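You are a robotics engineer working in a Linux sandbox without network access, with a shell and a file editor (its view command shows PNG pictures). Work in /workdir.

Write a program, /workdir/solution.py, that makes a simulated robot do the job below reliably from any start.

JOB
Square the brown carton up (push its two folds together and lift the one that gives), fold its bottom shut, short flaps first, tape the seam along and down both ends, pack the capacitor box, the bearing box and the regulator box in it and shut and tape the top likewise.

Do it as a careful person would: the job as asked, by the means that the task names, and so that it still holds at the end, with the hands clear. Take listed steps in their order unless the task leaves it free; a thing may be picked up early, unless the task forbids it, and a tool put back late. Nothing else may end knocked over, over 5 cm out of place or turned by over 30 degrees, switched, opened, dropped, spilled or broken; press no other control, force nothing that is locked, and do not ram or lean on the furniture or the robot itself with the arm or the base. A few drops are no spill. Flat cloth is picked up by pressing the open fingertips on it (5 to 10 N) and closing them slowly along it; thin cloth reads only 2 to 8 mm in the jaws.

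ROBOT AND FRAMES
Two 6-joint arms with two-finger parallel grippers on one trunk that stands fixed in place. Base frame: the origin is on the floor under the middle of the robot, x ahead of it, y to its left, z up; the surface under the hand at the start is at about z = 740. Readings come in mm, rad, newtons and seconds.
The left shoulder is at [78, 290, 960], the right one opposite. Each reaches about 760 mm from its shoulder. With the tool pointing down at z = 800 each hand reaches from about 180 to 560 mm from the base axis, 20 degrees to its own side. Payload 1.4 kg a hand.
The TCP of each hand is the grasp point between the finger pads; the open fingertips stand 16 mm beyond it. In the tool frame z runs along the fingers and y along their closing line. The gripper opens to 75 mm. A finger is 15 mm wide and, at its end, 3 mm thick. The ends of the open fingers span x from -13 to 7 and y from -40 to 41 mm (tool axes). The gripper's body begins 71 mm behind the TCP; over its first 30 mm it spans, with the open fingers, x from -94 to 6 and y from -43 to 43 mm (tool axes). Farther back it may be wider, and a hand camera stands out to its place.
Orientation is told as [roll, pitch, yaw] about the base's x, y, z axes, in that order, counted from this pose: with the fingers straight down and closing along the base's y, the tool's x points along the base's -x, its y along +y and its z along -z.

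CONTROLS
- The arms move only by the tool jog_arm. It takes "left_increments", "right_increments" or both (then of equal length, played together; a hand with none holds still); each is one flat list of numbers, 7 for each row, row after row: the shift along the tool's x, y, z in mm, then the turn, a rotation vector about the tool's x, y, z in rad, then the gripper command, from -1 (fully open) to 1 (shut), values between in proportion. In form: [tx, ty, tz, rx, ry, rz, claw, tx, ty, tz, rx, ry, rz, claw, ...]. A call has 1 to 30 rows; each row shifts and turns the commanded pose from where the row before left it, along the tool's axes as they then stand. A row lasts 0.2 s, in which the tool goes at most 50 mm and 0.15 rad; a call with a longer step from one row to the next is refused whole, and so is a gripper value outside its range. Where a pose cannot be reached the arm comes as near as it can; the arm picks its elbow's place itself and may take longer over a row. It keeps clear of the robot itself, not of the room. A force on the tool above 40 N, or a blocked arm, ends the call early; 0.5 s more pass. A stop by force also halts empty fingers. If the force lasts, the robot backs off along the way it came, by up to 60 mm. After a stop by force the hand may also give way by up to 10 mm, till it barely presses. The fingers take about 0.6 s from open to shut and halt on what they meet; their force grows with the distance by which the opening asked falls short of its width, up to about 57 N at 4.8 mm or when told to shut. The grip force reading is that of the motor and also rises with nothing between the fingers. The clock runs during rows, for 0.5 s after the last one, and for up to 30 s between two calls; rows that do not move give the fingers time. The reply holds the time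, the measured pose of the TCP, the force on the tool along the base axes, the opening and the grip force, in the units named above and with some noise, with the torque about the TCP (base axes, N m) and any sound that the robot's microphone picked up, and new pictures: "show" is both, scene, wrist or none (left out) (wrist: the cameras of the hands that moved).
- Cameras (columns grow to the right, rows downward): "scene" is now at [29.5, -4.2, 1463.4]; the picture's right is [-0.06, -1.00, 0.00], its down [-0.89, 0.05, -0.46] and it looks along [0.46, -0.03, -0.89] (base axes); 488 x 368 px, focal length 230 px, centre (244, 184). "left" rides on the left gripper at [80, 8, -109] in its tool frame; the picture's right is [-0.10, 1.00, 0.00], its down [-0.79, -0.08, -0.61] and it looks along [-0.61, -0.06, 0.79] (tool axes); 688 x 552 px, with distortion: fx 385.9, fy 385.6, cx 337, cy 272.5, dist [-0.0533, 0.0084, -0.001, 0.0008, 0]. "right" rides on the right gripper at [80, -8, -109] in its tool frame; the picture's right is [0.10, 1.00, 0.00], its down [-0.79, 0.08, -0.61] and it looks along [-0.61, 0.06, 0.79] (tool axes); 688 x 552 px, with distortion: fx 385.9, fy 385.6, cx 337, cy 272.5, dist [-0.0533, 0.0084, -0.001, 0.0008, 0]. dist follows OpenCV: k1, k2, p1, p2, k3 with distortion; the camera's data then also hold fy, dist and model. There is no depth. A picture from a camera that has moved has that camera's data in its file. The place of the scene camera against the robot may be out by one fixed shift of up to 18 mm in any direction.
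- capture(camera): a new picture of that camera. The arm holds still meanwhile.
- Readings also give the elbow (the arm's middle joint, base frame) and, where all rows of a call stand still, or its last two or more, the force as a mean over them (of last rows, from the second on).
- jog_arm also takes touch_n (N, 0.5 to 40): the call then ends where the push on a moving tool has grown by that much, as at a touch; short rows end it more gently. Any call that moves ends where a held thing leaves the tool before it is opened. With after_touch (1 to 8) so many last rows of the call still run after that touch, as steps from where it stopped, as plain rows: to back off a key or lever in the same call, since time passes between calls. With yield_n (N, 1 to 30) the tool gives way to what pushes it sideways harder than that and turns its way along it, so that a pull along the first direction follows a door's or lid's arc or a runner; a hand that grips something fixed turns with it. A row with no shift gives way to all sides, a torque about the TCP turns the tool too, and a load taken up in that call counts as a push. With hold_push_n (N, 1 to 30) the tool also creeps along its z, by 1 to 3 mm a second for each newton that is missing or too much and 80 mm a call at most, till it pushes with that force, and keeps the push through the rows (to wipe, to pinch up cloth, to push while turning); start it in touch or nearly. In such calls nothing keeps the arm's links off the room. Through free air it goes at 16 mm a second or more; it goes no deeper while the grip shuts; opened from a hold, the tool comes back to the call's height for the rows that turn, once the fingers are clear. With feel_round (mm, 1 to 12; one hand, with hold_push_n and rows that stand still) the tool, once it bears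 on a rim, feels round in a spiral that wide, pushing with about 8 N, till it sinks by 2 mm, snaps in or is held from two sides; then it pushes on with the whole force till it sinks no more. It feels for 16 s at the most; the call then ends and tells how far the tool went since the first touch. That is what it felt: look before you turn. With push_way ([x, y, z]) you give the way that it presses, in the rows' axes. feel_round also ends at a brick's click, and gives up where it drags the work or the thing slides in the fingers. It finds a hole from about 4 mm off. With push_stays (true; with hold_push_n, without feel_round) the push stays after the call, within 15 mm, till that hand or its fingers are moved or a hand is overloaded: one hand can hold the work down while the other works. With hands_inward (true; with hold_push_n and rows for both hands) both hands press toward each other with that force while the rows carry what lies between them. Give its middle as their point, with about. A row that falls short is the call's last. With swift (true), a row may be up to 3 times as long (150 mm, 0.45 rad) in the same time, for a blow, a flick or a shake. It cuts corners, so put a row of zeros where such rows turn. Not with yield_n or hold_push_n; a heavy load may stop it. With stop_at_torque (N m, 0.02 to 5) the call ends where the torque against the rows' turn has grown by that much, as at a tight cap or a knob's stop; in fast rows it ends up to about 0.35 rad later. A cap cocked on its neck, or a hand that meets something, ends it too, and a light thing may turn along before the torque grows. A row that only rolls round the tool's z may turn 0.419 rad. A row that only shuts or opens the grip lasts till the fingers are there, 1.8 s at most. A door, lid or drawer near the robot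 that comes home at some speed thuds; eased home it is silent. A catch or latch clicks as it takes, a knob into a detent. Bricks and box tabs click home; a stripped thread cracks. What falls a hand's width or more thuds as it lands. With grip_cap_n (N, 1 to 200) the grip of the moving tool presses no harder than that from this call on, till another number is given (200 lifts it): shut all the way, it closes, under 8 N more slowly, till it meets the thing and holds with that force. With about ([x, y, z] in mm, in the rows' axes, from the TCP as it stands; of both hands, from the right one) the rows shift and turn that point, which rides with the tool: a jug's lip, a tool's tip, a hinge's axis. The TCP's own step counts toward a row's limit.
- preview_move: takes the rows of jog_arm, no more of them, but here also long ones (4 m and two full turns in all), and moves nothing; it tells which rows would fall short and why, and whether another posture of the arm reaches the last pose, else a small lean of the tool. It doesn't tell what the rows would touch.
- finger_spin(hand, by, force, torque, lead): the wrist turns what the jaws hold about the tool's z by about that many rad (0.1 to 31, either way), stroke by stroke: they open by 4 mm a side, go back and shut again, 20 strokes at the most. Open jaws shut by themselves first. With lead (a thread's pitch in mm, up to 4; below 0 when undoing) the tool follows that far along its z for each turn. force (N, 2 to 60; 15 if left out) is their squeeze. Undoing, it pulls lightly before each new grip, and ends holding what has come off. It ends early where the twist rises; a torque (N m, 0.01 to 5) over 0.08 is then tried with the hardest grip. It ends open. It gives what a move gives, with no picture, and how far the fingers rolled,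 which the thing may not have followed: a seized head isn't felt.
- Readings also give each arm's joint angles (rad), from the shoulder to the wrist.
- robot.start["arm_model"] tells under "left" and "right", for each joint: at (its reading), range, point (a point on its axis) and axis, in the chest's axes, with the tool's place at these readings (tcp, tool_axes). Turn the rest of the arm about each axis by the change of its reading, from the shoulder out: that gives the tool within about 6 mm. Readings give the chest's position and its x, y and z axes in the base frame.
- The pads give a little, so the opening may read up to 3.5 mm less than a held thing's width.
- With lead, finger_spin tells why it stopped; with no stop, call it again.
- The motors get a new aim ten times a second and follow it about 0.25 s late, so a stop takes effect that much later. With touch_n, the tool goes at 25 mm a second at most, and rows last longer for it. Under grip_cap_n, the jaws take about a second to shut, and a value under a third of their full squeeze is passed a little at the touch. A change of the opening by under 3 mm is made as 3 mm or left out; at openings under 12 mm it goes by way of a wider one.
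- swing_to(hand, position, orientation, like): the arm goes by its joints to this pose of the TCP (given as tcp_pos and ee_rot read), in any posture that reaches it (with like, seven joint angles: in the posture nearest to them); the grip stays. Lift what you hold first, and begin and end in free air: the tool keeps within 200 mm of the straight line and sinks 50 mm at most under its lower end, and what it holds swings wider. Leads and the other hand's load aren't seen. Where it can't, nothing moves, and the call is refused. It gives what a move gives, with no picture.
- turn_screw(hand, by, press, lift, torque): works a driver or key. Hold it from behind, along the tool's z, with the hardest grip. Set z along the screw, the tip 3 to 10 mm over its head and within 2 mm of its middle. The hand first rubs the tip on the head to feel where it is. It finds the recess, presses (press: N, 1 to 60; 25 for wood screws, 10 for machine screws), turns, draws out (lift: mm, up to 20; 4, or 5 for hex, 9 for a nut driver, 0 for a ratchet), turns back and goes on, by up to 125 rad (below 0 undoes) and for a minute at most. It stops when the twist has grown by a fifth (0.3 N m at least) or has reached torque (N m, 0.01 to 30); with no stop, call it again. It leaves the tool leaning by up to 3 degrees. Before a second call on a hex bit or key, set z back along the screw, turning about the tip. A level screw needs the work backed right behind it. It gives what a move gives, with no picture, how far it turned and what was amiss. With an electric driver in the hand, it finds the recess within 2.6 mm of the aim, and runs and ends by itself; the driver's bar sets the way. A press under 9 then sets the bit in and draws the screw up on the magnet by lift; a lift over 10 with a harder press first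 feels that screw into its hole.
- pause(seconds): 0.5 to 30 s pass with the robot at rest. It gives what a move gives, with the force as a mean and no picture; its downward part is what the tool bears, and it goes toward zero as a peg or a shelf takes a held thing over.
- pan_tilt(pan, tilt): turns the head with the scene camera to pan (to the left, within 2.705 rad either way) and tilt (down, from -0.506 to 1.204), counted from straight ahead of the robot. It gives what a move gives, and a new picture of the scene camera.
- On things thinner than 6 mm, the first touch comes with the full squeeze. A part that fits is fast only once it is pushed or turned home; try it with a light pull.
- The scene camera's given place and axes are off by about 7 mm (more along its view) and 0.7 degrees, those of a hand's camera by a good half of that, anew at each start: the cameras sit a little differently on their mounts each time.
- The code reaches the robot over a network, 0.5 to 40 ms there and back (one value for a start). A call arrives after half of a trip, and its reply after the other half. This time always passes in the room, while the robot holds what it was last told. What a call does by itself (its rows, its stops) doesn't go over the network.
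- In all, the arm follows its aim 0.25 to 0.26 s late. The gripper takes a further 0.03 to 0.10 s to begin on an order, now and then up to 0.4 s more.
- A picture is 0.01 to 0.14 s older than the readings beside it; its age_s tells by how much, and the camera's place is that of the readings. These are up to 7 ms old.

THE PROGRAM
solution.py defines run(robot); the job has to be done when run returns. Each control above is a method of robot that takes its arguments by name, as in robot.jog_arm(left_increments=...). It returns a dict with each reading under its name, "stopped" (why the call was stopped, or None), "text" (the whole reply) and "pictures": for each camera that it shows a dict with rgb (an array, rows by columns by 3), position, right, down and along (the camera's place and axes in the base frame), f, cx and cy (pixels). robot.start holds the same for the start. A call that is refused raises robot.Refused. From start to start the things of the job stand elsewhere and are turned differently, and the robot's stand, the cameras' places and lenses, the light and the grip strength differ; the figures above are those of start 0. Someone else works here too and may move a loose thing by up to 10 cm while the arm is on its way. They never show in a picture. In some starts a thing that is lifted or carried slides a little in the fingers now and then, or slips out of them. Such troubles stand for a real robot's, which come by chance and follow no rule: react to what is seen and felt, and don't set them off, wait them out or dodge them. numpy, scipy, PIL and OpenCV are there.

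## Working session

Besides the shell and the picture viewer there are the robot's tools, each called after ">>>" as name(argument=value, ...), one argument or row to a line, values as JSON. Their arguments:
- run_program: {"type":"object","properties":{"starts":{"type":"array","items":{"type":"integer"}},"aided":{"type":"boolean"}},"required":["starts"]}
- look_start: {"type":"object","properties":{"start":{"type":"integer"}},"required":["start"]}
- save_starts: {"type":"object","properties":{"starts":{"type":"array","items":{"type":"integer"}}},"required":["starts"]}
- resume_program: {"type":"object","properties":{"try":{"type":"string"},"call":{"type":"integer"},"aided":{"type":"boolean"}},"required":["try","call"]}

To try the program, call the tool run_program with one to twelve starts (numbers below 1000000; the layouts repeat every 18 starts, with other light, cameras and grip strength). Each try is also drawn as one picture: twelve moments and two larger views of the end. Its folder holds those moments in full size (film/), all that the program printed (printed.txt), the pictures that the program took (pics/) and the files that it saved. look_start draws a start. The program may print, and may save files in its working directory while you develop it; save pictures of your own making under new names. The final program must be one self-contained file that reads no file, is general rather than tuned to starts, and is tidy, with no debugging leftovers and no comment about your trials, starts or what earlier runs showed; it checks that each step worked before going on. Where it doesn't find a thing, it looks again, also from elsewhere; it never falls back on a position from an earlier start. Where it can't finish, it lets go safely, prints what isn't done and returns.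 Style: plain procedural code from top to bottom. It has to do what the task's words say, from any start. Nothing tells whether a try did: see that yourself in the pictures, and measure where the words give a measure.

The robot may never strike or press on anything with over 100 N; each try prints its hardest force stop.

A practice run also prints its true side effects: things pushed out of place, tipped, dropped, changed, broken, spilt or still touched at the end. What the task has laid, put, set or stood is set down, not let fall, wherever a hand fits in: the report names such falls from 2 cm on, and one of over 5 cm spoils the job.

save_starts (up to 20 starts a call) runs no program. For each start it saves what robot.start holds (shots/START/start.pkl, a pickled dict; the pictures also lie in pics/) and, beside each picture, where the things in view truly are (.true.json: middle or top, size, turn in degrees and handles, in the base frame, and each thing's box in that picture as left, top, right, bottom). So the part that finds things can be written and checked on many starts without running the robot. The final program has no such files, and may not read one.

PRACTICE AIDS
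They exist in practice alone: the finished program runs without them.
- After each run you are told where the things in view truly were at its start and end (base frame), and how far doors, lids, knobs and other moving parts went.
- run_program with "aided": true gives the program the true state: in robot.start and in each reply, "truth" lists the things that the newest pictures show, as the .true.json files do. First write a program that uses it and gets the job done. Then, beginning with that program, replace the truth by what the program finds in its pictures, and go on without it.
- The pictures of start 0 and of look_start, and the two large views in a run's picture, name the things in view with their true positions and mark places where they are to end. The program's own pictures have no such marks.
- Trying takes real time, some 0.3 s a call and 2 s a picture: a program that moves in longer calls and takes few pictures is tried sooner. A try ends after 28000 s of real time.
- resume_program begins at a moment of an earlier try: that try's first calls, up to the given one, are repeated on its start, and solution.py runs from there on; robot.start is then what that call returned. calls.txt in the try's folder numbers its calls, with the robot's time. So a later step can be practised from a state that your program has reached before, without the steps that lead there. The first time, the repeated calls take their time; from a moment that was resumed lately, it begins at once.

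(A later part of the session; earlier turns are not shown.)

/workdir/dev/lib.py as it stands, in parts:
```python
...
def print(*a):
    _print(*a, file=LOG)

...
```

View /workdir/pics/s.png

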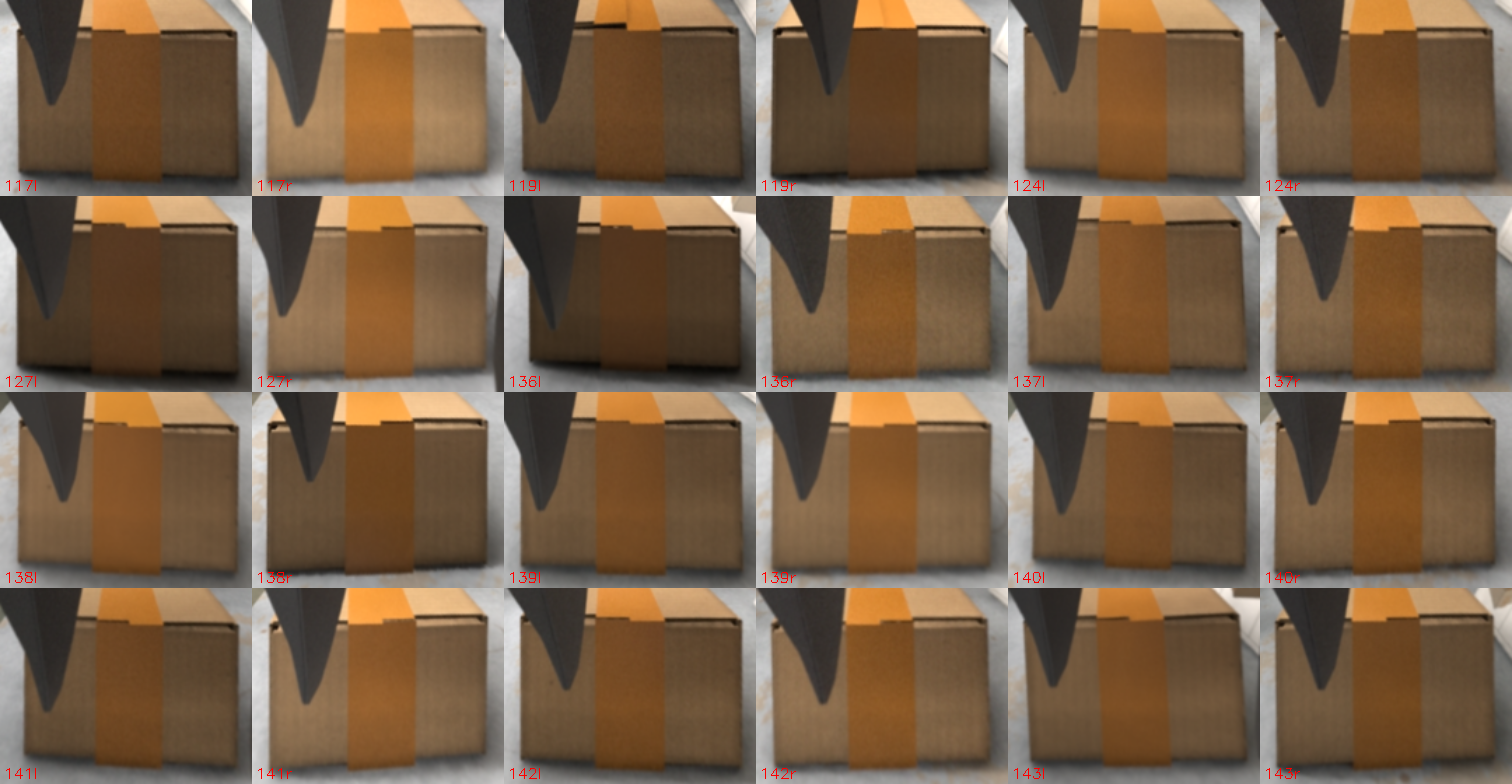

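```bash
cd /workdir; ./s 124 | grep -v "snap, rip'\]\| tape \[\|== put\|leant\| v .* box" | cut -c1-200 | head -150
```

```text
#### 124_start117
 30 !! the capacitor box is not between the fingers 60.4 0.0 | w=2 [495 -271 746] yaw -76
 ## 567 ['heard: snap, rip, snap']
 604 == end t=882 real=975 | w=87 tl=94 [435 -69 792] yaw -89
#### 124_start119
 225 !! what was held slipped out of the fingers 0.0 0.0 | w=87 bb=46 bf=41 bl=95 br=89 [404 -258 866] yaw -56
 258 !! the long flaps did not shut 41.9 21.8 | w=87 bb=90 bf=88 bl=95 br=90 [405 -257 866] yaw -56
 561 !! what was held slipped out of the fingers 30.2 0.0 | w=87 tb=42 tf=46 tl=95 tr=91 [432 -268 792] yaw -60
 690 == end t=1042 real=1086 | w=87 tl=95 [422 -68 792] yaw -86
#### 124_start124
 ## 555 ['heard: snap, rip, snap, rip, snap']
 591 == end t=874 real=974 | w=88 [433 -77 792] yaw -91
#### 124_start127
 186 !! what was held slipped out of the fingers 45.0 0.0 | w=87 bl=90 br=100 [372 -27 866] yaw -89
 237 !! the tape gun does not come to its place 75.0 15.2 | w=87 bl=90 br=100 [372 -27 866] yaw -89
 296 !! the tape gun does not come to its place 75.0 69.8 | w=87 bl=90 [372 -27 866] yaw -89
 775 == end t=1182 real=1183 | w=87 [441 -78 792] yaw -91
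#### 124_start136
 ## 553 ['heard: snap, rip, snap']
 589 == end t=870 real=973 | w=87 [433 -77 792] yaw -89
#### 124_start137
 214 !! the long flaps did not shut 42.2 21.8 | w=87 bb=90 bf=88 bl=95 br=90 [401 -263 866] yaw -56
 235 !! the long flaps did not shut 42.0 21.8 | w=87 bb=90 bf=88 bl=95 br=90 [400 -262 866] yaw -55
 ## 624 ['heard: snap, rip, snap']
 634 !! what was held slipped out of the fingers 0.0 0.0 | w=87 tb=90 tf=90 tl=95 tr=95 [409 -259 792] yaw -61
 668 == end t=1005 real=1067 | w=87 tl=95 [424 -68 792] yaw -86
#### 124_start138
 45 !! the capacitor box is not between the fingers 60.9 0.0 | w=2 [446 -302 746] yaw -83
 648 == end t=938 real=1005 | w=87 [437 -80 792] yaw -92
#### 124_start139
 569 == end t=841 real=917 | w=88 tl=95 [436 -70 792] yaw -87
#### 124_start140
 410 !! what was held slipped out of the fingers 0.0 59.8 | w=87 br=94 [370 -23 792] yaw -84 cap [-4 -28 -58] 0/3
 520 !! what was held slipped out of the fingers 15.0 0.0 | w=87 tl=94 [369 -19 792] yaw -92
 ## 585 ['heard: thud']
 587 !! the carton was moved 74.6 24.3 | w=87 tb=40 tf=46 tl=94 [412 -224 792] yaw -56
 642 !! the tape gun does not sit in the hand as it was taken 41.6 19.8 | w=87 tb=90 tf=90 tl=94 tr=95 [411 -251 792] yaw -58
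 652 !! what was held slipped out of the fingers 74.9 0.0 | w=87 br=94 tb=53 tf=53 tl=94 tr=95 [413 -255 792] yaw -58
 774 == end t=1181 real=1186 | w=87 tl=94 [430 -71 792] yaw -87
#### 124_start141
 595 == end t=866 real=943 | w=87 tl=95 [433 -71 792] yaw -87
#### 124_start142
 ## 521 ['heard: snap, rip, snap']
 558 == end t=831 real=933 | w=87 [437 -78 792] yaw -90
#### 124_start143
 560 == end t=835 real=913 | w=87 tl=95 [427 -71 792] yaw -87
```

```bash
cd /workdir; cp -r src dev/src_124; cd src; ./mkfinal; awk 'length>120' ../solution.py | head; python3 - <<E
import ast,re
s=open('/workdir/solution.py').read()
t=ast.parse(s)
names=[n.name for n in t.body if isinstance(n,ast.FunctionDef)]
for n in t.body:
    if isinstance(n,ast.Assign):
        for x in ast.walk(n.targets[0]):
            if isinstance(x,ast.Name): names.append(x.id)
print([n for n in names if len(re.findall(r'\b'+n+r'\b',s))<2])
print(re.findall(r'open\(|imread|imwrite|pickle|np\.load',s))
E
grep -n "print(" ../solution.py
```

```text
 1771 10916 82789 ../solution.py
[]
[]
1759:        print(f"Not everything could be put away: {trouble}.")
1768:            print(f"Stopped because {trouble}. Not done: {'; '.join(name for name, *_ in STEPS[done:])}.")
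1771:    print("The carton is packed, shut and taped.")
```

>>> run_program(
  starts=[144,145,146,147,148,149,150,151,152,153,154,155],
)

```text
start 144: the program ran to its end; ended at 867 s after 592 calls; force stops 0; side effects: none; picture: runs/125_start144/film.png
truly, at the start (base frame, mm): brown carton middle [332.0, -89.0, 742.0], turned -85.0 degrees; capacitor box middle [369.0, 84.0, 758.0], turned -72.0 degrees; brown carton inside top [288.0, -93.0, 818.0], turned -85.0 degrees; bearing box middle [536.0, 183.0, 754.0], turned 44.0 degrees; regulator box middle [416.0, 187.0, 762.0], turned 102.0 degrees; brown carton left wall middle [329.0, -54.0, 748.0], turned to 2.0 degrees (shut 90.0, open 0.0); brown carton left bottom flap middle [245.0, -62.0, 748.0], turned to 0.0 degrees (shut 90.0, open 0.0); brown carton front bottom flap middle [244.0, -97.0, 742.0], turned to 0.0 degrees (shut 90.0, open 0.0); brown carton left top flap middle [414.0, -46.0, 748.0], turned to 0.0 degrees (shut 90.0, open 0.0); brown carton front top flap middle [421.0, -81.0, 742.0], turned to 0.0 degrees (shut 90.0, open 0.0); brown carton back wall middle [346.0, -238.0, 751.0], turned to 178.0 degrees (shut 90.0, open 0.0); brown carton back bottom flap middle [257.0, -246.0, 751.0], turned to 0.0 degrees (shut 90.0, open 0.0); brown carton back top flap middle [434.0, -230.0, 751.0], turned to 0.0 degrees (shut 90.0, open 0.0); red tape gun middle [426.0, -434.0, 769.0], turned 14.0 degrees; carton leaflet middle [723.0, -225.0, 873.0], turned -96.0 degrees
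truly, at the end (base frame, mm): brown carton middle [504.0, -68.0, 792.0], turned -90.0 degrees; red tape gun middle [431.0, -430.0, 769.0], turned 11.0 degrees; brown carton left wall middle [426.0, 40.0, 792.0], turned to 87.4 degrees (shut 90.0, open 0.0); brown carton left top flap middle [428.0, 2.0, 836.0], turned to 95.0 degrees (shut 90.0, open 0.0)
truly, parts that move: brown carton left wall turns from 90 (shut) to 0 (open) degrees: 2 at the start, 2 to 135 on the way, 87.4 at the end; brown carton left bottom flap turns from 90 (shut) to 0 (open) degrees: 0 at the start, 0 to 172 on the way, 91 at the end; brown carton front bottom flap turns from 90 (shut) to 0 (open) degrees: 0 at the start, -6.2 to 90.4 on the way, 90 at the end; brown carton left top flap turns from 90 (shut) to 0 (open) degrees: 0 at the start, -2 to 172 on the way, 95 at the end; brown carton front top flap turns from 90 (shut) to 0 (open) degrees: 0 at the start, -5.9 to 90.4 on the way, 90.4 at the end; brown carton back wall turns from 90 (shut) to 0 (open) degrees: 178 at the start, 45 to 178 on the way, 92.6 at the end; brown carton back bottom flap turns from 90 (shut) to 0 (open) degrees: 0 at the start, -5.8 to 90.3 on the way, 90 at the end; brown carton back top flap turns from 90 (shut) to 0 (open) degrees: 0 at the start, -6.5 to 90.3 on the way, 90.3 at the end
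The carton is packed, shut and taped.

start 145: the program ran to its end; ended at 833 s after 578 calls; force stops 0; side effects: none; picture: runs/125_start145/film.png
truly, at the start (base frame, mm): brown carton middle [445.0, -152.0, 742.0], turned -88.0 degrees; capacitor box middle [353.0, 257.0, 758.0], turned 151.0 degrees; brown carton inside top [401.0, -153.0, 818.0], turned -88.0 degrees; bearing box middle [486.0, 185.0, 754.0], turned -122.0 degrees; regulator box middle [378.0, 42.0, 762.0], turned 155.0 degrees; brown carton left bottom flap middle [359.0, -119.0, 748.0], turned to 0.0 degrees (shut 90.0, open 0.0); brown carton front bottom flap middle [356.0, -155.0, 742.0], turned to 0.0 degrees (shut 90.0, open 0.0); brown carton left wall middle [444.0, -116.0, 748.0], turned to 2.0 degrees (shut 90.0, open 0.0); brown carton back bottom flap middle [361.0, -304.0, 751.0], turned to 0.0 degrees (shut 90.0, open 0.0); brown carton back wall middle [450.0, -301.0, 751.0], turned to 178.0 degrees (shut 90.0, open 0.0); brown carton left top flap middle [529.0, -114.0, 748.0], turned to 0.0 degrees (shut 90.0, open 0.0); brown carton front top flap middle [534.0, -149.0, 742.0], turned to 0.0 degrees (shut 90.0, open 0.0); brown carton back top flap middle [539.0, -298.0, 751.0], turned to 0.0 degrees (shut 90.0, open 0.0)
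truly, at the end (base frame, mm): brown carton middle [518.0, -73.0, 792.0], turned -90.0 degrees; red tape gun middle [478.0, -520.0, 769.0], turned 12.0 degrees; brown carton left wall middle [441.0, 35.0, 792.0], turned to 87.4 degrees (shut 90.0, open 0.0); brown carton right wall middle [441.0, -188.0, 792.0], turned to 87.4 degrees (shut 90.0, open 0.0)
truly, parts that move: brown carton left bottom flap turns from 90 (shut) to 0 (open) degrees: 0 at the start, 0 to 172 on the way, 90.6 at the end; brown carton front bottom flap turns from 90 (shut) to 0 (open) degrees: 0 at the start, -8.5 to 90.4 on the way, 90.2 at the end; brown carton left wall turns from 90 (shut) to 0 (open) degrees: 2 at the start, 2 to 135 on the way, 87.4 at the end; brown carton back bottom flap turns from 90 (shut) to 0 (open) degrees: 0 at the start, -5.7 to 90.3 on the way, 90.1 at the end; brown carton back wall turns from 90 (shut) to 0 (open) degrees: 178 at the start, 45 to 178 on the way, 92.6 at the end; brown carton left top flap turns from 90 (shut) to 0 (open) degrees: 0 at the start, -0.6 to 170.4 on the way, 91 at the end; brown carton front top flap turns from 90 (shut) to 0 (open) degrees: 0 at the start, -4.1 to 90.3 on the way, 90.3 at the end; brown carton back top flap turns from 90 (shut) to 0 (open) degrees: 0 at the start, -5.3 to 90.4 on the way, 90.4 at the end
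The carton is packed, shut and taped.

start 146: the program ran to its end; ended at 506 s after 360 calls; force stops 1, the hardest at 40 N; side effects: none; picture: runs/125_start146/film.png
truly, at the start (base frame, mm): brown carton middle [472.0, -201.0, 742.0], turned -88.0 degrees; capacitor box middle [511.0, -22.0, 758.0], turned 82.0 degrees; brown carton inside top [428.0, -202.0, 818.0], turned -88.0 degrees; bearing box middle [266.0, 55.0, 754.0], turned 83.0 degrees; regulator box middle [365.0, -45.0, 762.0], turned -175.0 degrees; brown carton back bottom flap middle [388.0, -353.0, 751.0], turned to 0.0 degrees (shut 90.0, open 0.0); brown carton front bottom flap middle [384.0, -203.0, 742.0], turned to 0.0 degrees (shut 90.0, open 0.0); brown carton left bottom flap middle [386.0, -168.0, 748.0], turned to 0.0 degrees (shut 90.0, open 0.0); brown carton back wall middle [476.0, -351.0, 751.0], turned to 178.0 degrees (shut 90.0, open 0.0); brown carton left wall middle [471.0, -166.0, 748.0], turned to 2.0 degrees (shut 90.0, open 0.0); brown carton back top flap middle [565.0, -348.0, 751.0], turned to 0.0 degrees (shut 90.0, open 0.0); brown carton front top flap middle [561.0, -198.0, 742.0], turned to 0.0 degrees (shut 90.0, open 0.0); brown carton left top flap middle [556.0, -163.0, 748.0], turned to 0.0 degrees (shut 90.0, open 0.0); red tape gun middle [414.0, -621.0, 769.0], turned 24.0 degrees; carton leaflet middle [745.0, -143.0, 873.0], turned -100.0 degrees
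truly, at the end (base frame, mm): brown carton middle [453.0, -84.0, 895.0], turned -56.0 degrees; capacitor box middle [373.0, 351.0, 758.0], turned -2.0 degrees; bearing box middle [281.0, 297.0, 754.0], turned 178.0 degrees; regulator box middle [447.0, 282.0, 762.0], turned 177.0 degrees; red tape gun middle [411.0, -616.0, 769.0], turned 28.0 degrees; brown carton right top flap middle [446.0, -225.0, 819.0], turned to 0.7 degrees (shut 90.0, open 0.0); brown carton left wall middle [392.0, 7.0, 818.0], turned to 88.2 degrees (shut 90.0, open 0.0)
truly, parts that move: brown carton back bottom flap turns from 90 (shut) to 0 (open) degrees: 0 at the start, -5 to 90.3 on the way, 90.2 at the end; brown carton front bottom flap turns from 90 (shut) to 0 (open) degrees: 0 at the start, -8.4 to 90.3 on the way, 90.3 at the end; brown carton left bottom flap turns from 90 (shut) to 0 (open) degrees: 0 at the start, 0 to 171.5 on the way, 90 at the end; brown carton back wall turns from 90 (shut) to 0 (open) degrees: 178 at the start, 45 to 178 on the way, 91.8 at the end; brown carton left wall turns from 90 (shut) to 0 (open) degrees: 2 at the start, 2 to 135 on the way, 88.2 at the end; brown carton back top flap turns from 90 (shut) to 0 (open) degrees: 0 at the start, -0.5 to 3.7 on the way, 3.7 at the end; brown carton front top flap turns from 90 (shut) to 0 (open) degrees: 0 at the start, -0.3 to 7.7 on the way, 1.6 at the end; brown carton left top flap turns from 90 (shut) to 0 (open) degrees: 0 at the start, 0 to 13.4 on the way, 0.8 at the end
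Stopped because the right hand cannot reach [ 336. -155.  905.]. Not done: stand the carton upright; pack the capacitor box; pack the bearing box; pack the regulator box; fold the short flaps of the top; take the tape gun for the top; fold the far long flap of the top; fold the near long flap of the top; tape the top; lay the tape gun down after the top; slide the carton back after the top; put the tape gun back.

start 147: the program ran to its end; ended at 967 s after 663 calls; force stops 0; side effects: none; picture: runs/125_start147/film.png
truly, at the start (base frame, mm): brown carton middle [525.0, -205.0, 742.0], turned -103.0 degrees; capacitor box middle [516.0, -5.0, 758.0], turned 11.0 degrees; brown carton inside top [482.0, -195.0, 818.0], turned -103.0 degrees; bearing box middle [303.0, -87.0, 754.0], turned 14.0 degrees; regulator box middle [454.0, 195.0, 762.0], turned -26.0 degrees; brown carton front bottom flap middle [439.0, -185.0, 742.0], turned to 0.0 degrees (shut 90.0, open 0.0); brown carton back bottom flap middle [405.0, -331.0, 751.0], turned to 0.0 degrees (shut 90.0, open 0.0); brown carton left bottom flap middle [451.0, -152.0, 748.0], turned to 0.0 degrees (shut 90.0, open 0.0); brown carton right bottom flap middle [400.0, -366.0, 744.0], turned to -0.0 degrees (shut 90.0, open 0.0); brown carton back wall middle [491.0, -351.0, 751.0], turned to 178.0 degrees (shut 90.0, open 0.0); brown carton left wall middle [533.0, -171.0, 748.0], turned to 2.0 degrees (shut 90.0, open 0.0); brown carton front top flap middle [612.0, -226.0, 742.0], turned to 0.0 degrees (shut 90.0, open 0.0); brown carton left top flap middle [616.0, -191.0, 748.0], turned to 0.0 degrees (shut 90.0, open 0.0); brown carton back top flap middle [578.0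, -372.0, 751.0], turned to 0.0 degrees (shut 90.0, open 0.0)
truly, at the end (base frame, mm): brown carton middle [512.0, -71.0, 792.0], turned -90.0 degrees; red tape gun middle [477.0, -616.0, 769.0], turned -7.0 degrees; brown carton left wall middle [434.0, 37.0, 792.0], turned to 87.4 degrees (shut 90.0, open 0.0); brown carton left top flap middle [436.0, -1.0, 836.0], turned to 94.5 degrees (shut 90.0, open 0.0)
truly, parts that move: brown carton front bottom flap turns from 90 (shut) to 0 (open) degrees: 0 at the start, -5.7 to 90.3 on the way, 90 at the end; brown carton back bottom flap turns from 90 (shut) to 0 (open) degrees: 0 at the start, -5.1 to 90.4 on the way, 90.1 at the end; brown carton left bottom flap turns from 90 (shut) to 0 (open) degrees: 0 at the start, 0 to 172 on the way, 89.7 at the end; brown carton right bottom flap turns from 90 (shut) to 0 (open) degrees: -0 at the start, -0 to 159.1 on the way, 89.7 at the end; brown carton back wall turns from 90 (shut) to 0 (open) degrees: 178 at the start, 45 to 178 on the way, 92.6 at the end; brown carton left wall turns from 90 (shut) to 0 (open) degrees: 2 at the start, 2 to 135 on the way, 87.4 at the end; brown carton front top flap turns from 90 (shut) to 0 (open) degrees: 0 at the start, -5 to 90.4 on the way, 90.4 at the end; brown carton left top flap turns from 90 (shut) to 0 (open) degrees: 0 at the start, -3.6 to 172 on the way, 94.5 at the end
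The carton is packed, shut and taped.

start 148: the program ran to its end; ended at 833 s after 575 calls; force stops 0; side effects: none; picture: runs/125_start148/film.png
truly, at the start (base frame, mm): brown carton middle [440.0, -175.0, 742.0], turned -90.0 degrees; capacitor box middle [302.0, -25.0, 758.0], turned -4.0 degrees; brown carton inside top [395.0, -175.0, 818.0], turned -90.0 degrees; bearing box middle [430.0, 42.0, 754.0], turned 141.0 degrees; regulator box middle [361.0, 126.0, 762.0], turned -96.0 degrees; brown carton back bottom flap middle [351.0, -325.0, 751.0], turned to 0.0 degrees (shut 90.0, open 0.0); brown carton front bottom flap middle [351.0, -175.0, 742.0], turned to 0.0 degrees (shut 90.0, open 0.0); brown carton left bottom flap middle [355.0, -140.0, 748.0], turned to 0.0 degrees (shut 90.0, open 0.0); brown carton back wall middle [440.0, -325.0, 751.0], turned to 178.0 degrees (shut 90.0, open 0.0); brown carton left wall middle [440.0, -140.0, 748.0], turned to 2.0 degrees (shut 90.0, open 0.0); brown carton back top flap middle [529.0, -325.0, 751.0], turned to 0.0 degrees (shut 90.0, open 0.0); brown carton front top flap middle [529.0, -175.0, 742.0], turned to 0.0 degrees (shut 90.0, open 0.0); brown carton left top flap middle [525.0, -140.0, 748.0], turned to 0.0 degrees (shut 90.0, open 0.0); red tape gun middle [454.0, -616.0, 769.0], turned 10.0 degrees
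truly, at the end (base frame, mm): brown carton middle [514.0, -63.0, 792.0], turned -89.0 degrees; red tape gun middle [456.0, -616.0, 769.0], turned 11.0 degrees; brown carton left wall middle [434.0, 44.0, 792.0], turned to 87.5 degrees (shut 90.0, open 0.0); brown carton left top flap middle [437.0, 6.0, 836.0], turned to 94.7 degrees (shut 90.0, open 0.0)
truly, parts that move: brown carton back bottom flap turns from 90 (shut) to 0 (open) degrees: 0 at the start, -4.6 to 90.3 on the way, 90.1 at the end; brown carton front bottom flap turns from 90 (shut) to 0 (open) degrees: 0 at the start, -5.7 to 90.4 on the way, 90.2 at the end; brown carton left bottom flap turns from 90 (shut) to 0 (open) degrees: 0 at the start, 0 to 172 on the way, 89.8 at the end; brown carton back wall turns from 90 (shut) to 0 (open) degrees: 178 at the start, 45 to 178 on the way, 92.5 at the end; brown carton left wall turns from 90 (shut) to 0 (open) degrees: 2 at the start, 2 to 135 on the way, 87.5 at the end; brown carton back top flap turns from 90 (shut) to 0 (open) degrees: 0 at the start, -4.6 to 90.5 on the way, 90.4 at the end; brown carton front top flap turns from 90 (shut) to 0 (open) degrees: 0 at the start, -5.5 to 90.4 on the way, 90.4 at the end; brown carton left top flap turns from 90 (shut) to 0 (open) degrees: 0 at the start, -3.9 to 172 on the way, 94.7 at the end
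The carton is packed, shut and taped.

start 149: the program ran to its end; ended at 851 s after 583 calls; force stops 1, the hardest at 40 N; side effects: none; picture: runs/125_start149/film.png
truly, at the start (base frame, mm): brown carton middle [459.0, -12.0, 742.0], turned -102.0 degrees; capacitor box middle [323.0, 314.0, 758.0], turned -18.0 degrees; brown carton inside top [415.0, -3.0, 818.0], turned -102.0 degrees; bearing box middle [310.0, 151.0, 754.0], turned 96.0 degrees; regulator box middle [514.0, 247.0, 762.0], turned 131.0 degrees; brown carton back bottom flap middle [342.0, -141.0, 751.0], turned to 0.0 degrees (shut 90.0, open 0.0); brown carton front bottom flap middle [372.0, 5.0, 742.0], turned to 0.0 degrees (shut 90.0, open 0.0); brown carton back wall middle [429.0, -159.0, 751.0], turned to 178.0 degrees (shut 90.0, open 0.0); brown carton left bottom flap middle [383.0, 39.0, 748.0], turned to 0.0 degrees (shut 90.0, open 0.0); brown carton left wall middle [466.0, 22.0, 748.0], turned to 2.0 degrees (shut 90.0, open 0.0); brown carton back top flap middle [516.0, -177.0, 751.0], turned to 0.0 degrees (shut 90.0, open 0.0); brown carton front top flap middle [546.0, -30.0, 742.0], turned to 0.0 degrees (shut 90.0, open 0.0); brown carton left top flap middle [549.0, 5.0, 748.0], turned to 0.0 degrees (shut 90.0, open 0.0)
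truly, at the end (base frame, mm): brown carton middle [512.0, -57.0, 792.0], turned -84.0 degrees; red tape gun middle [525.0, -470.0, 769.0], turned 9.0 degrees; brown carton left wall middle [425.0, 43.0, 792.0], turned to 87.4 degrees (shut 90.0, open 0.0); brown carton left top flap middle [431.0, 6.0, 836.0], turned to 95.0 degrees (shut 90.0, open 0.0); brown carton right wall middle [447.0, -179.0, 792.0], turned to 87.4 degrees (shut 90.0, open 0.0)
truly, parts that move: brown carton back bottom flap turns from 90 (shut) to 0 (open) degrees: 0 at the start, -5.9 to 90.4 on the way, 90 at the end; brown carton front bottom flap turns from 90 (shut) to 0 (open) degrees: 0 at the start, -2.8 to 90.5 on the way, 90.1 at the end; brown carton back wall turns from 90 (shut) to 0 (open) degrees: 178 at the start, 46.8 to 178 on the way, 92.6 at the end; brown carton left bottom flap turns from 90 (shut) to 0 (open) degrees: 0 at the start, 0 to 172 on the way, 89.8 at the end; brown carton left wall turns from 90 (shut) to 0 (open) degrees: 2 at the start, 2 to 133.2 on the way, 87.4 at the end; brown carton back top flap turns from 90 (shut) to 0 (open) degrees: 0 at the start, -2.4 to 90.5 on the way, 90.4 at the end; brown carton front top flap turns from 90 (shut) to 0 (open) degrees: 0 at the start, -6.2 to 90.5 on the way, 90.4 at the end; brown carton left top flap turns from 90 (shut) to 0 (open) degrees: 0 at the start, -1.2 to 172 on the way, 95 at the end
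The carton is packed, shut and taped.

start 150: the program ran to its end; ended at 819 s after 567 calls; force stops 0; side effects: none; picture: runs/125_start150/film.png
truly, at the start (base frame, mm): brown carton middle [375.0, -150.0, 742.0], turned -81.0 degrees; capacitor box middle [348.0, 160.0, 758.0], turned -73.0 degrees; brown carton inside top [331.0, -157.0, 818.0], turned -81.0 degrees; bearing box middle [414.0, 45.0, 754.0], turned 22.0 degrees; regulator box middle [502.0, 148.0, 762.0], turned 177.0 degrees; brown carton left wall middle [369.0, -115.0, 748.0], turned to 2.0 degrees (shut 90.0, open 0.0); brown carton front bottom flap middle [287.0, -164.0, 742.0], turned to 0.0 degrees (shut 90.0, open 0.0); brown carton left bottom flap middle [285.0, -129.0, 748.0], turned to 0.0 degrees (shut 90.0, open 0.0); brown carton back wall middle [399.0, -298.0, 751.0], turned to 178.0 degrees (shut 90.0, open 0.0); brown carton back bottom flap middle [311.0, -312.0, 751.0], turned to 0.0 degrees (shut 90.0, open 0.0); brown carton left top flap middle [453.0, -101.0, 748.0], turned to 0.0 degrees (shut 90.0, open 0.0); brown carton front top flap middle [463.0, -135.0, 742.0], turned to 0.0 degrees (shut 90.0, open 0.0); brown carton back top flap middle [487.0, -283.0, 751.0], turned to 0.0 degrees (shut 90.0, open 0.0); carton leaflet middle [707.0, -111.0, 873.0], turned -91.0 degrees
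truly, at the end (base frame, mm): brown carton middle [507.0, -67.0, 792.0], turned -90.0 degrees; brown carton left wall middle [430.0, 41.0, 792.0], turned to 87.4 degrees (shut 90.0, open 0.0); red tape gun middle [546.0, -603.0, 769.0], turned 16.0 degrees; brown carton left top flap middle [432.0, 3.0, 835.0], turned to 96.8 degrees (shut 90.0, open 0.0)
truly, parts that move: brown carton left wall turns from 90 (shut) to 0 (open) degrees: 2 at the start, 2 to 135 on the way, 87.4 at the end; brown carton front bottom flap turns from 90 (shut) to 0 (open) degrees: 0 at the start, -8.9 to 90.4 on the way, 90.2 at the end; brown carton left bottom flap turns from 90 (shut) to 0 (open) degrees: 0 at the start, 0 to 172 on the way, 91.3 at the end; brown carton back wall turns from 90 (shut) to 0 (open) degrees: 178 at the start, 45 to 178 on the way, 92.6 at the end; brown carton back bottom flap turns from 90 (shut) to 0 (open) degrees: 0 at the start, -5.3 to 90.3 on the way, 90.1 at the end; brown carton left top flap turns from 90 (shut) to 0 (open) degrees: 0 at the start, 0 to 172 on the way, 96.8 at the end; brown carton front top flap turns from 90 (shut) to 0 (open) degrees: 0 at the start, -6 to 90.4 on the way, 90.4 at the end; brown carton back top flap turns from 90 (shut) to 0 (open) degrees: 0 at the start, -5.9 to 90.3 on the way, 90.3 at the end
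The carton is packed, shut and taped.

start 151: the program ran to its end; ended at 825 s after 572 calls; force stops 0; side effects: none; picture: runs/125_start151/film.png
truly, at the start (base frame, mm): brown carton middle [340.0, -215.0, 742.0], turned -99.0 degrees; capacitor box middle [398.0, 137.0, 758.0], turned -139.0 degrees; brown carton inside top [296.0, -208.0, 818.0], turned -99.0 degrees; bearing box middle [274.0, 27.0, 754.0], turned -77.0 degrees; regulator box middle [506.0, 126.0, 762.0], turned 81.0 degrees; brown carton left wall middle [346.0, -180.0, 748.0], turned to 2.0 degrees (shut 90.0, open 0.0); brown carton front top flap middle [428.0, -229.0, 742.0], turned to 0.0 degrees (shut 90.0, open 0.0); brown carton back wall middle [316.0, -363.0, 751.0], turned to 178.0 degrees (shut 90.0, open 0.0); brown carton left top flap middle [430.0, -194.0, 748.0], turned to 0.0 degrees (shut 90.0, open 0.0); brown carton back top flap middle [404.0, -377.0, 751.0], turned to 0.0 degrees (shut 90.0, open 0.0); brown carton front bottom flap middle [253.0, -200.0, 742.0], turned to 0.0 degrees (shut 90.0, open 0.0); brown carton left bottom flap middle [262.0, -166.0, 748.0], turned to 0.0 degrees (shut 90.0, open 0.0); brown carton back bottom flap middle [228.0, -348.0, 751.0], turned to 0.0 degrees (shut 90.0, open 0.0); carton leaflet middle [719.0, -250.0, 873.0], turned -90.0 degrees; red tape gun middle [354.0, -616.0, 769.0], turned 10.0 degrees
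truly, at the end (base frame, mm): brown carton middle [511.0, -62.0, 792.0], turned -87.0 degrees; red tape gun middle [357.0, -627.0, 769.0], turned 8.0 degrees; brown carton left wall middle [428.0, 42.0, 792.0], turned to 87.4 degrees (shut 90.0, open 0.0); brown carton left top flap middle [432.0, 4.0, 836.0], turned to 94.8 degrees (shut 90.0, open 0.0)
truly, parts that move: brown carton left wall turns from 90 (shut) to 0 (open) degrees: 2 at the start, 2 to 134.4 on the way, 87.4 at the end; brown carton front top flap turns from 90 (shut) to 0 (open) degrees: 0 at the start, -5.4 to 90.4 on the way, 90.4 at the end; brown carton back wall turns from 90 (shut) to 0 (open) degrees: 178 at the start, 45.6 to 178 on the way, 92.6 at the end; brown carton left top flap turns from 90 (shut) to 0 (open) degrees: 0 at the start, -0.9 to 172 on the way, 94.8 at the end; brown carton back top flap turns from 90 (shut) to 0 (open) degrees: 0 at the start, -3.3 to 90.5 on the way, 90.4 at the end; brown carton front bottom flap turns from 90 (shut) to 0 (open) degrees: 0 at the start, -5.7 to 90.4 on the way, 90.2 at the end; brown carton left bottom flap turns from 90 (shut) to 0 (open) degrees: 0 at the start, 0 to 172 on the way, 91.3 at the end; brown carton back bottom flap turns from 90 (shut) to 0 (open) degrees: 0 at the start, -5.8 to 90.4 on the way, 90.1 at the end
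The carton is packed, shut and taped.

start 152: the program ran to its end; ended at 859 s after 585 calls; force stops 0; side effects: none; picture: runs/125_start152/film.png
truly, at the start (base frame, mm): brown carton middle [539.0, -193.0, 742.0], turned -103.0 degrees; capacitor box middle [351.0, -29.0, 758.0], turned 142.0 degrees; brown carton inside top [496.0, -183.0, 818.0], turned -103.0 degrees; bearing box middle [372.0, 69.0, 754.0], turned 58.0 degrees; regulator box middle [543.0, 102.0, 762.0], turned -100.0 degrees; brown carton front bottom flap middle [453.0, -173.0, 742.0], turned to 0.0 degrees (shut 90.0, open 0.0); brown carton left bottom flap middle [464.0, -140.0, 748.0], turned to 0.0 degrees (shut 90.0, open 0.0); brown carton back bottom flap middle [418.0, -319.0, 751.0], turned to 0.0 degrees (shut 90.0, open 0.0); brown carton right bottom flap middle [414.0, -354.0, 744.0], turned to -0.0 degrees (shut 90.0, open 0.0); brown carton left wall middle [547.0, -159.0, 748.0], turned to 2.0 degrees (shut 90.0, open 0.0); brown carton back wall middle [505.0, -339.0, 751.0], turned to 178.0 degrees (shut 90.0, open 0.0); brown carton left top flap middle [630.0, -179.0, 748.0], turned to 0.0 degrees (shut 90.0, open 0.0); brown carton front top flap middle [626.0, -214.0, 742.0], turned to 0.0 degrees (shut 90.0, open 0.0); brown carton back top flap middle [591.0, -360.0, 751.0], turned to 0.0 degrees (shut 90.0, open 0.0)
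truly, at the end (base frame, mm): brown carton middle [515.0, -77.0, 792.0], turned -91.0 degrees; brown carton left wall middle [440.0, 34.0, 792.0], turned to 88.3 degrees (shut 90.0, open 0.0)
truly, parts that move: brown carton front bottom flap turns from 90 (shut) to 0 (open) degrees: 0 at the start, -10.5 to 90.3 on the way, 90.2 at the end; brown carton left bottom flap turns from 90 (shut) to 0 (open) degrees: 0 at the start, 0 to 168.3 on the way, 89.8 at the end; brown carton back bottom flap turns from 90 (shut) to 0 (open) degrees: 0 at the start, -3.8 to 90.4 on the way, 90.2 at the end; brown carton right bottom flap turns from 90 (shut) to 0 (open) degrees: -0 at the start, -0.3 to 172 on the way, 89.7 at the end; brown carton left wall turns from 90 (shut) to 0 (open) degrees: 2 at the start, 2 to 135 on the way, 88.3 at the end; brown carton back wall turns from 90 (shut) to 0 (open) degrees: 178 at the start, 45 to 178 on the way, 91.7 at the end; brown carton left top flap turns from 90 (shut) to 0 (open) degrees: 0 at the start, -3.1 to 164.7 on the way, 90.9 at the end; brown carton front top flap turns from 90 (shut) to 0 (open) degrees: 0 at the start, -2.9 to 90.4 on the way, 90.3 at the end
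The carton is packed, shut and taped.

start 153: the program ran to its end; ended at 866 s after 583 calls; force stops 0; side effects: none; picture: runs/125_start153/film.png
truly, at the start (base frame, mm): brown carton middle [476.0, -199.0, 742.0], turned -76.0 degrees; capacitor box middle [268.0, -6.0, 758.0], turned -163.0 degrees; brown carton inside top [433.0, -210.0, 818.0], turned -76.0 degrees; bearing box middle [277.0, -84.0, 754.0], turned -130.0 degrees; regulator box middle [531.0, 12.0, 762.0], turned -88.0 degrees; brown carton front bottom flap middle [390.0, -221.0, 742.0], turned to 0.0 degrees (shut 90.0, open 0.0); brown carton left bottom flap middle [385.0, -186.0, 748.0], turned to 0.0 degrees (shut 90.0, open 0.0); brown carton back bottom flap middle [428.0, -366.0, 751.0], turned to 0.0 degrees (shut 90.0, open 0.0); brown carton right bottom flap middle [440.0, -399.0, 744.0], turned to -0.0 degrees (shut 90.0, open 0.0); brown carton left wall middle [467.0, -165.0, 748.0], turned to 2.0 degrees (shut 90.0, open 0.0); brown carton back wall middle [514.0, -344.0, 751.0], turned to 178.0 degrees (shut 90.0, open 0.0); brown carton left top flap middle [550.0, -144.0, 748.0], turned to 0.0 degrees (shut 90.0, open 0.0); brown carton front top flap middle [562.0, -177.0, 742.0], turned to 0.0 degrees (shut 90.0, open 0.0); brown carton back top flap middle [600.0, -322.0, 751.0], turned to 0.0 degrees (shut 90.0, open 0.0); red tape gun middle [365.0, -667.0, 769.0], turned 16.0 degrees
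truly, at the end (base frame, mm): brown carton middle [508.0, -66.0, 792.0], turned -89.0 degrees; red tape gun middle [365.0, -671.0, 769.0], turned 15.0 degrees; brown carton left wall middle [429.0, 42.0, 792.0], turned to 87.9 degrees (shut 90.0, open 0.0); brown carton left top flap middle [431.0, 4.0, 836.0], turned to 94.9 degrees (shut 90.0, open 0.0)
truly, parts that move: brown carton front bottom flap turns from 90 (shut) to 0 (open) degrees: 0 at the start, -7.3 to 90.4 on the way, 90 at the end; brown carton left bottom flap turns from 90 (shut) to 0 (open) degrees: 0 at the start, 0 to 172 on the way, 92 at the end; brown carton back bottom flap turns from 90 (shut) to 0 (open) degrees: 0 at the start, -3.3 to 90.4 on the way, 90.2 at the end; brown carton right bottom flap turns from 90 (shut) to 0 (open) degrees: -0 at the start, -1.1 to 147.4 on the way, 89.7 at the end; brown carton left wall turns from 90 (shut) to 0 (open) degrees: 2 at the start, 2 to 135 on the way, 87.9 at the end; brown carton back wall turns from 90 (shut) to 0 (open) degrees: 178 at the start, 45 to 178 on the way, 92.1 at the end; brown carton left top flap turns from 90 (shut) to 0 (open) degrees: 0 at the start, -1.7 to 172 on the way, 94.9 at the end; brown carton front top flap turns from 90 (shut) to 0 (open) degrees: 0 at the start, -4.7 to 90.5 on the way, 90.5 at the end
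The carton is packed, shut and taped.

start 154: the program ran to its end; ended at 822 s after 556 calls; force stops 0; side effects: none; picture: runs/125_start154/film.png
truly, at the start (base frame, mm): brown carton middle [290.0, -125.0, 742.0], turned -90.0 degrees; capacitor box middle [424.0, 26.0, 758.0], turned -12.0 degrees; brown carton inside top [245.0, -125.0, 818.0], turned -90.0 degrees; bearing box middle [283.0, 155.0, 754.0], turned -90.0 degrees; regulator box middle [427.0, 170.0, 762.0], turned -36.0 degrees; brown carton back wall middle [290.0, -275.0, 751.0], turned to 178.0 degrees (shut 90.0, open 0.0); brown carton back top flap middle [379.0, -275.0, 751.0], turned to 0.0 degrees (shut 90.0, open 0.0); brown carton front top flap middle [379.0, -125.0, 742.0], turned to 0.0 degrees (shut 90.0, open 0.0); brown carton left wall middle [290.0, -90.0, 748.0], turned to 2.0 degrees (shut 90.0, open 0.0); brown carton left top flap middle [375.0, -90.0, 748.0], turned to 0.0 degrees (shut 90.0, open 0.0); brown carton back bottom flap middle [201.0, -275.0, 751.0], turned to 0.0 degrees (shut 90.0, open 0.0); brown carton front bottom flap middle [201.0, -125.0, 742.0], turned to 0.0 degrees (shut 90.0, open 0.0); brown carton left bottom flap middle [205.0, -90.0, 748.0], turned to 0.0 degrees (shut 90.0, open 0.0); carton leaflet middle [669.0, -200.0, 873.0], turned -90.0 degrees; red tape gun middle [304.0, -566.0, 769.0], turned 10.0 degrees
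truly, at the end (base frame, mm): brown carton middle [513.0, -72.0, 792.0], turned -89.0 degrees; red tape gun middle [297.0, -564.0, 769.0], turned 14.0 degrees; brown carton left wall middle [434.0, 36.0, 792.0], turned to 87.4 degrees (shut 90.0, open 0.0)
truly, parts that move: brown carton back wall turns from 90 (shut) to 0 (open) degrees: 178 at the start, 45 to 178 on the way, 92.6 at the end; brown carton back top flap turns from 90 (shut) to 0 (open) degrees: 0 at the start, -8.7 to 90.4 on the way, 90.4 at the end; brown carton front top flap turns from 90 (shut) to 0 (open) degrees: 0 at the start, -2.3 to 89.8 on the way, 89.8 at the end; brown carton left wall turns from 90 (shut) to 0 (open) degrees: 2 at the start, 2 to 135 on the way, 87.4 at the end; brown carton left top flap turns from 90 (shut) to 0 (open) degrees: 0 at the start, 0 to 169.9 on the way, 90.5 at the end; brown carton back bottom flap turns from 90 (shut) to 0 (open) degrees: 0 at the start, -3.6 to 90.1 on the way, 90 at the end; brown carton front bottom flap turns from 90 (shut) to 0 (open) degrees: 0 at the start, -10.1 to 90.3 on the way, 90 at the end; brown carton left bottom flap turns from 90 (shut) to 0 (open) degrees: 0 at the start, 0 to 171.9 on the way, 89.7 at the end
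The carton is packed, shut and taped.

start 155: the program ran to its end; ended at 945 s after 657 calls; force stops 0; side effects: none; picture: runs/125_start155/film.png
truly, at the start (base frame, mm): brown carton middle [340.0, -143.0, 742.0], turned -88.0 degrees; capacitor box middle [232.0, 101.0, 758.0], turned -39.0 degrees; brown carton inside top [296.0, -145.0, 818.0], turned -88.0 degrees; bearing box middle [504.0, 117.0, 754.0], turned 130.0 degrees; regulator box middle [437.0, 233.0, 762.0], turned -48.0 degrees; brown carton back wall middle [346.0, -293.0, 751.0], turned to 178.0 degrees (shut 90.0, open 0.0); brown carton back bottom flap middle [258.0, -297.0, 751.0], turned to 0.0 degrees (shut 90.0, open 0.0); brown carton left wall middle [339.0, -108.0, 748.0], turned to 2.0 degrees (shut 90.0, open 0.0); brown carton front bottom flap middle [251.0, -147.0, 742.0], turned to 0.0 degrees (shut 90.0, open 0.0); brown carton back top flap middle [435.0, -289.0, 751.0], turned to 0.0 degrees (shut 90.0, open 0.0); brown carton left bottom flap middle [254.0, -112.0, 748.0], turned to 0.0 degrees (shut 90.0, open 0.0); brown carton front top flap middle [429.0, -140.0, 742.0], turned to 0.0 degrees (shut 90.0, open 0.0); brown carton left top flap middle [423.0, -105.0, 748.0], turned to 0.0 degrees (shut 90.0, open 0.0); red tape gun middle [367.0, -548.0, 769.0], turned 3.0 degrees; carton leaflet middle [710.0, -177.0, 873.0], turned -77.0 degrees
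truly, at the end (base frame, mm): brown carton middle [504.0, -61.0, 792.0], turned -86.0 degrees; red tape gun middle [363.0, -549.0, 769.0], turned -2.0 degrees; brown carton left wall middle [420.0, 42.0, 792.0], turned to 87.4 degrees (shut 90.0, open 0.0); brown carton left top flap middle [424.0, 5.0, 836.0], turned to 95.2 degrees (shut 90.0, open 0.0)
truly, parts that move: brown carton back wall turns from 90 (shut) to 0 (open) degrees: 178 at the start, 45 to 178 on the way, 92.6 at the end; brown carton back bottom flap turns from 90 (shut) to 0 (open) degrees: 0 at the start, -6.5 to 90.3 on the way, 90.1 at the end; brown carton left wall turns from 90 (shut) to 0 (open) degrees: 2 at the start, 2 to 135 on the way, 87.4 at the end; brown carton front bottom flap turns from 90 (shut) to 0 (open) degrees: 0 at the start, -5.3 to 90.3 on the way, 90.1 at the end; brown carton back top flap turns from 90 (shut) to 0 (open) degrees: 0 at the start, -2.7 to 90.4 on the way, 90.3 at the end; brown carton left bottom flap turns from 90 (shut) to 0 (open) degrees: 0 at the start, -0.2 to 172 on the way, 90 at the end; brown carton front top flap turns from 90 (shut) to 0 (open) degrees: 0 at the start, -6.8 to 90.5 on the way, 90.4 at the end; brown carton left top flap turns from 90 (shut) to 0 (open) degrees: 0 at the start, 0 to 172 on the way, 95.2 at the end
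The carton is packed, shut and taped.
```

```bash
cd /workdir; tail -50 runs/125_start146/calls.txt | cut -c1-220; ls runs/125_start146/pics | tail -12; grep -n "^def \|^STEPS" src/c_job.py
```

```text
311 460.1 s capture
312 461.1 s jog_arm
313 461.8 s jog_arm
314 462.7 s jog_arm
315 463.5 s jog_arm
316 464.4 s jog_arm
317 465.1 s jog_arm
318 466.1 s jog_arm
319 466.8 s jog_arm
320 467.7 s jog_arm
321 467.8 s capture
322 468.7 s jog_arm
323 469.4 s jog_arm
324 470.4 s jog_arm
325 471.1 s jog_arm
326 472.1 s jog_arm
327 472.8 s jog_arm
328 473.7 s jog_arm
329 474.4 s jog_arm
330 475.4 s jog_arm
331 475.4 s capture
332 476.3 s jog_arm
333 477.1 s jog_arm
334 478.0 s jog_arm
335 478.8 s jog_arm
336 479.7 s jog_arm
337 480.4 s jog_arm
338 481.4 s jog_arm
339 482.1 s jog_arm
340 483.1 s jog_arm
341 483.1 s capture
342 484.0 s jog_arm
343 484.8 s jog_arm
344 485.7 s jog_arm
345 486.4 s jog_arm
346 487.4 s jog_arm
347 488.1 s jog_arm
348 489.1 s jog_arm
349 489.8 s jog_arm
350 490.7 s jog_arm
351 490.8 s capture
352 495.1 s jog_arm
353 495.1 s capture
354 496.9 s jog_arm
355 498.1 s jog_arm
356 500.0 s jog_arm
357 501.1 s jog_arm
358 502.5 s jog_arm
359 505.7 s jog_arm
360 505.8 s capture
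349_scene.json
349_scene.png
359_scene.json
359_scene.png
369_scene.json
369_scene.png
379_scene.json
379_scene.png
381_right.json
381_right.png
388_scene.json
388_scene.png
5:def carton_walls():
14:def box_grasp(name, like=None):
32:def above(hand, pose, height):
36:def at_carton(place, distance):
40:def clear_above(hand, pose, height):
45:def draw_nearer(hand, top, way, force):
55:def take_box(name):
89:def release_box(spare):
96:def stock_place():
105:def stock_box():
124:def boxes_in_the_way(leeway):
130:def clear_work_place(leeway=0):
141:def carton_axes():
147:def poker(hand, point, along, lean, force=0 * Z):
153:def at_folds(middle, along, spare, height, force=0.0, press=0.0):
159:def together(*stations):
163:def slide_flat():
178:def square_up():
219:def stand_up(stance, goal, yaw):
256:def lead_carton(path, step, twist=0.0):
275:def slide_carton(site):
284:def carton_near(site, limit):
291:def rim_height():
296:def long_hinge(side):
303:def hold_near_flap(holder):
322:def fold_short_flap(holder, pusher, tilt):
379:def fold_short_flaps():
392:def flap_pinch(side, depth, radius, angle):
400:def roll_long_flap(side, depth, radius):
420:def crease_long_flap(name):
450:def gun_grasp(place, yaw):
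454:def gun_near(place, yaw):
458:def handle_of(G):
463:def lead_gun(path):
478:def clear_of_roll(pose):
485:def shift_gun(goal, goal_yaw):
506:def roll_gun_over():
518:def bring_gun(site):
533:def carrying_gun(pose, force=0 * Z):
541:def gun_aim(roller, along, lean, force=0 * Z):
549:def gun_waiting(height=45):
553:def gun_spheres(pose):
559:def gun_rising(pose):
576:def take_gun():
591:def rest_gun():
604:def return_gun():
610:def seam_top():
614:def roller_at():
620:def roll(*stations):
640:def long_flap_shape(side, angle):
646:def shade_around(view, middle, reach):
653:def seam_offset():
663:def press_flaps():
692:def sight_gun():
705:def gun_has_slid():
709:def sight_roller():
728:def feel_far_wall():
735:def start_tape():
766:def hold_down(place, offset):
777:def finish_tape():
801:def cut_tape():
809:def tape_shown():
819:def withdraw_gun():
828:def tape_seam():
855:def lay_on_side():
867:def in_carton(aside, height, lengthwise=4):
874:def enter_carton(level):
883:def leave_carton():
888:def lower_hand(aside, level, lengthwise):
898:def push_to_wall(side, beside, lengthwise):
908:def make_room(width):
926:def pack_box(name):
948:def shutting(side):
958:STEPS = [("find the things", survey),
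970:def let_go():
993:def attempt(step, *arguments):
1006:def begin(robot):
```

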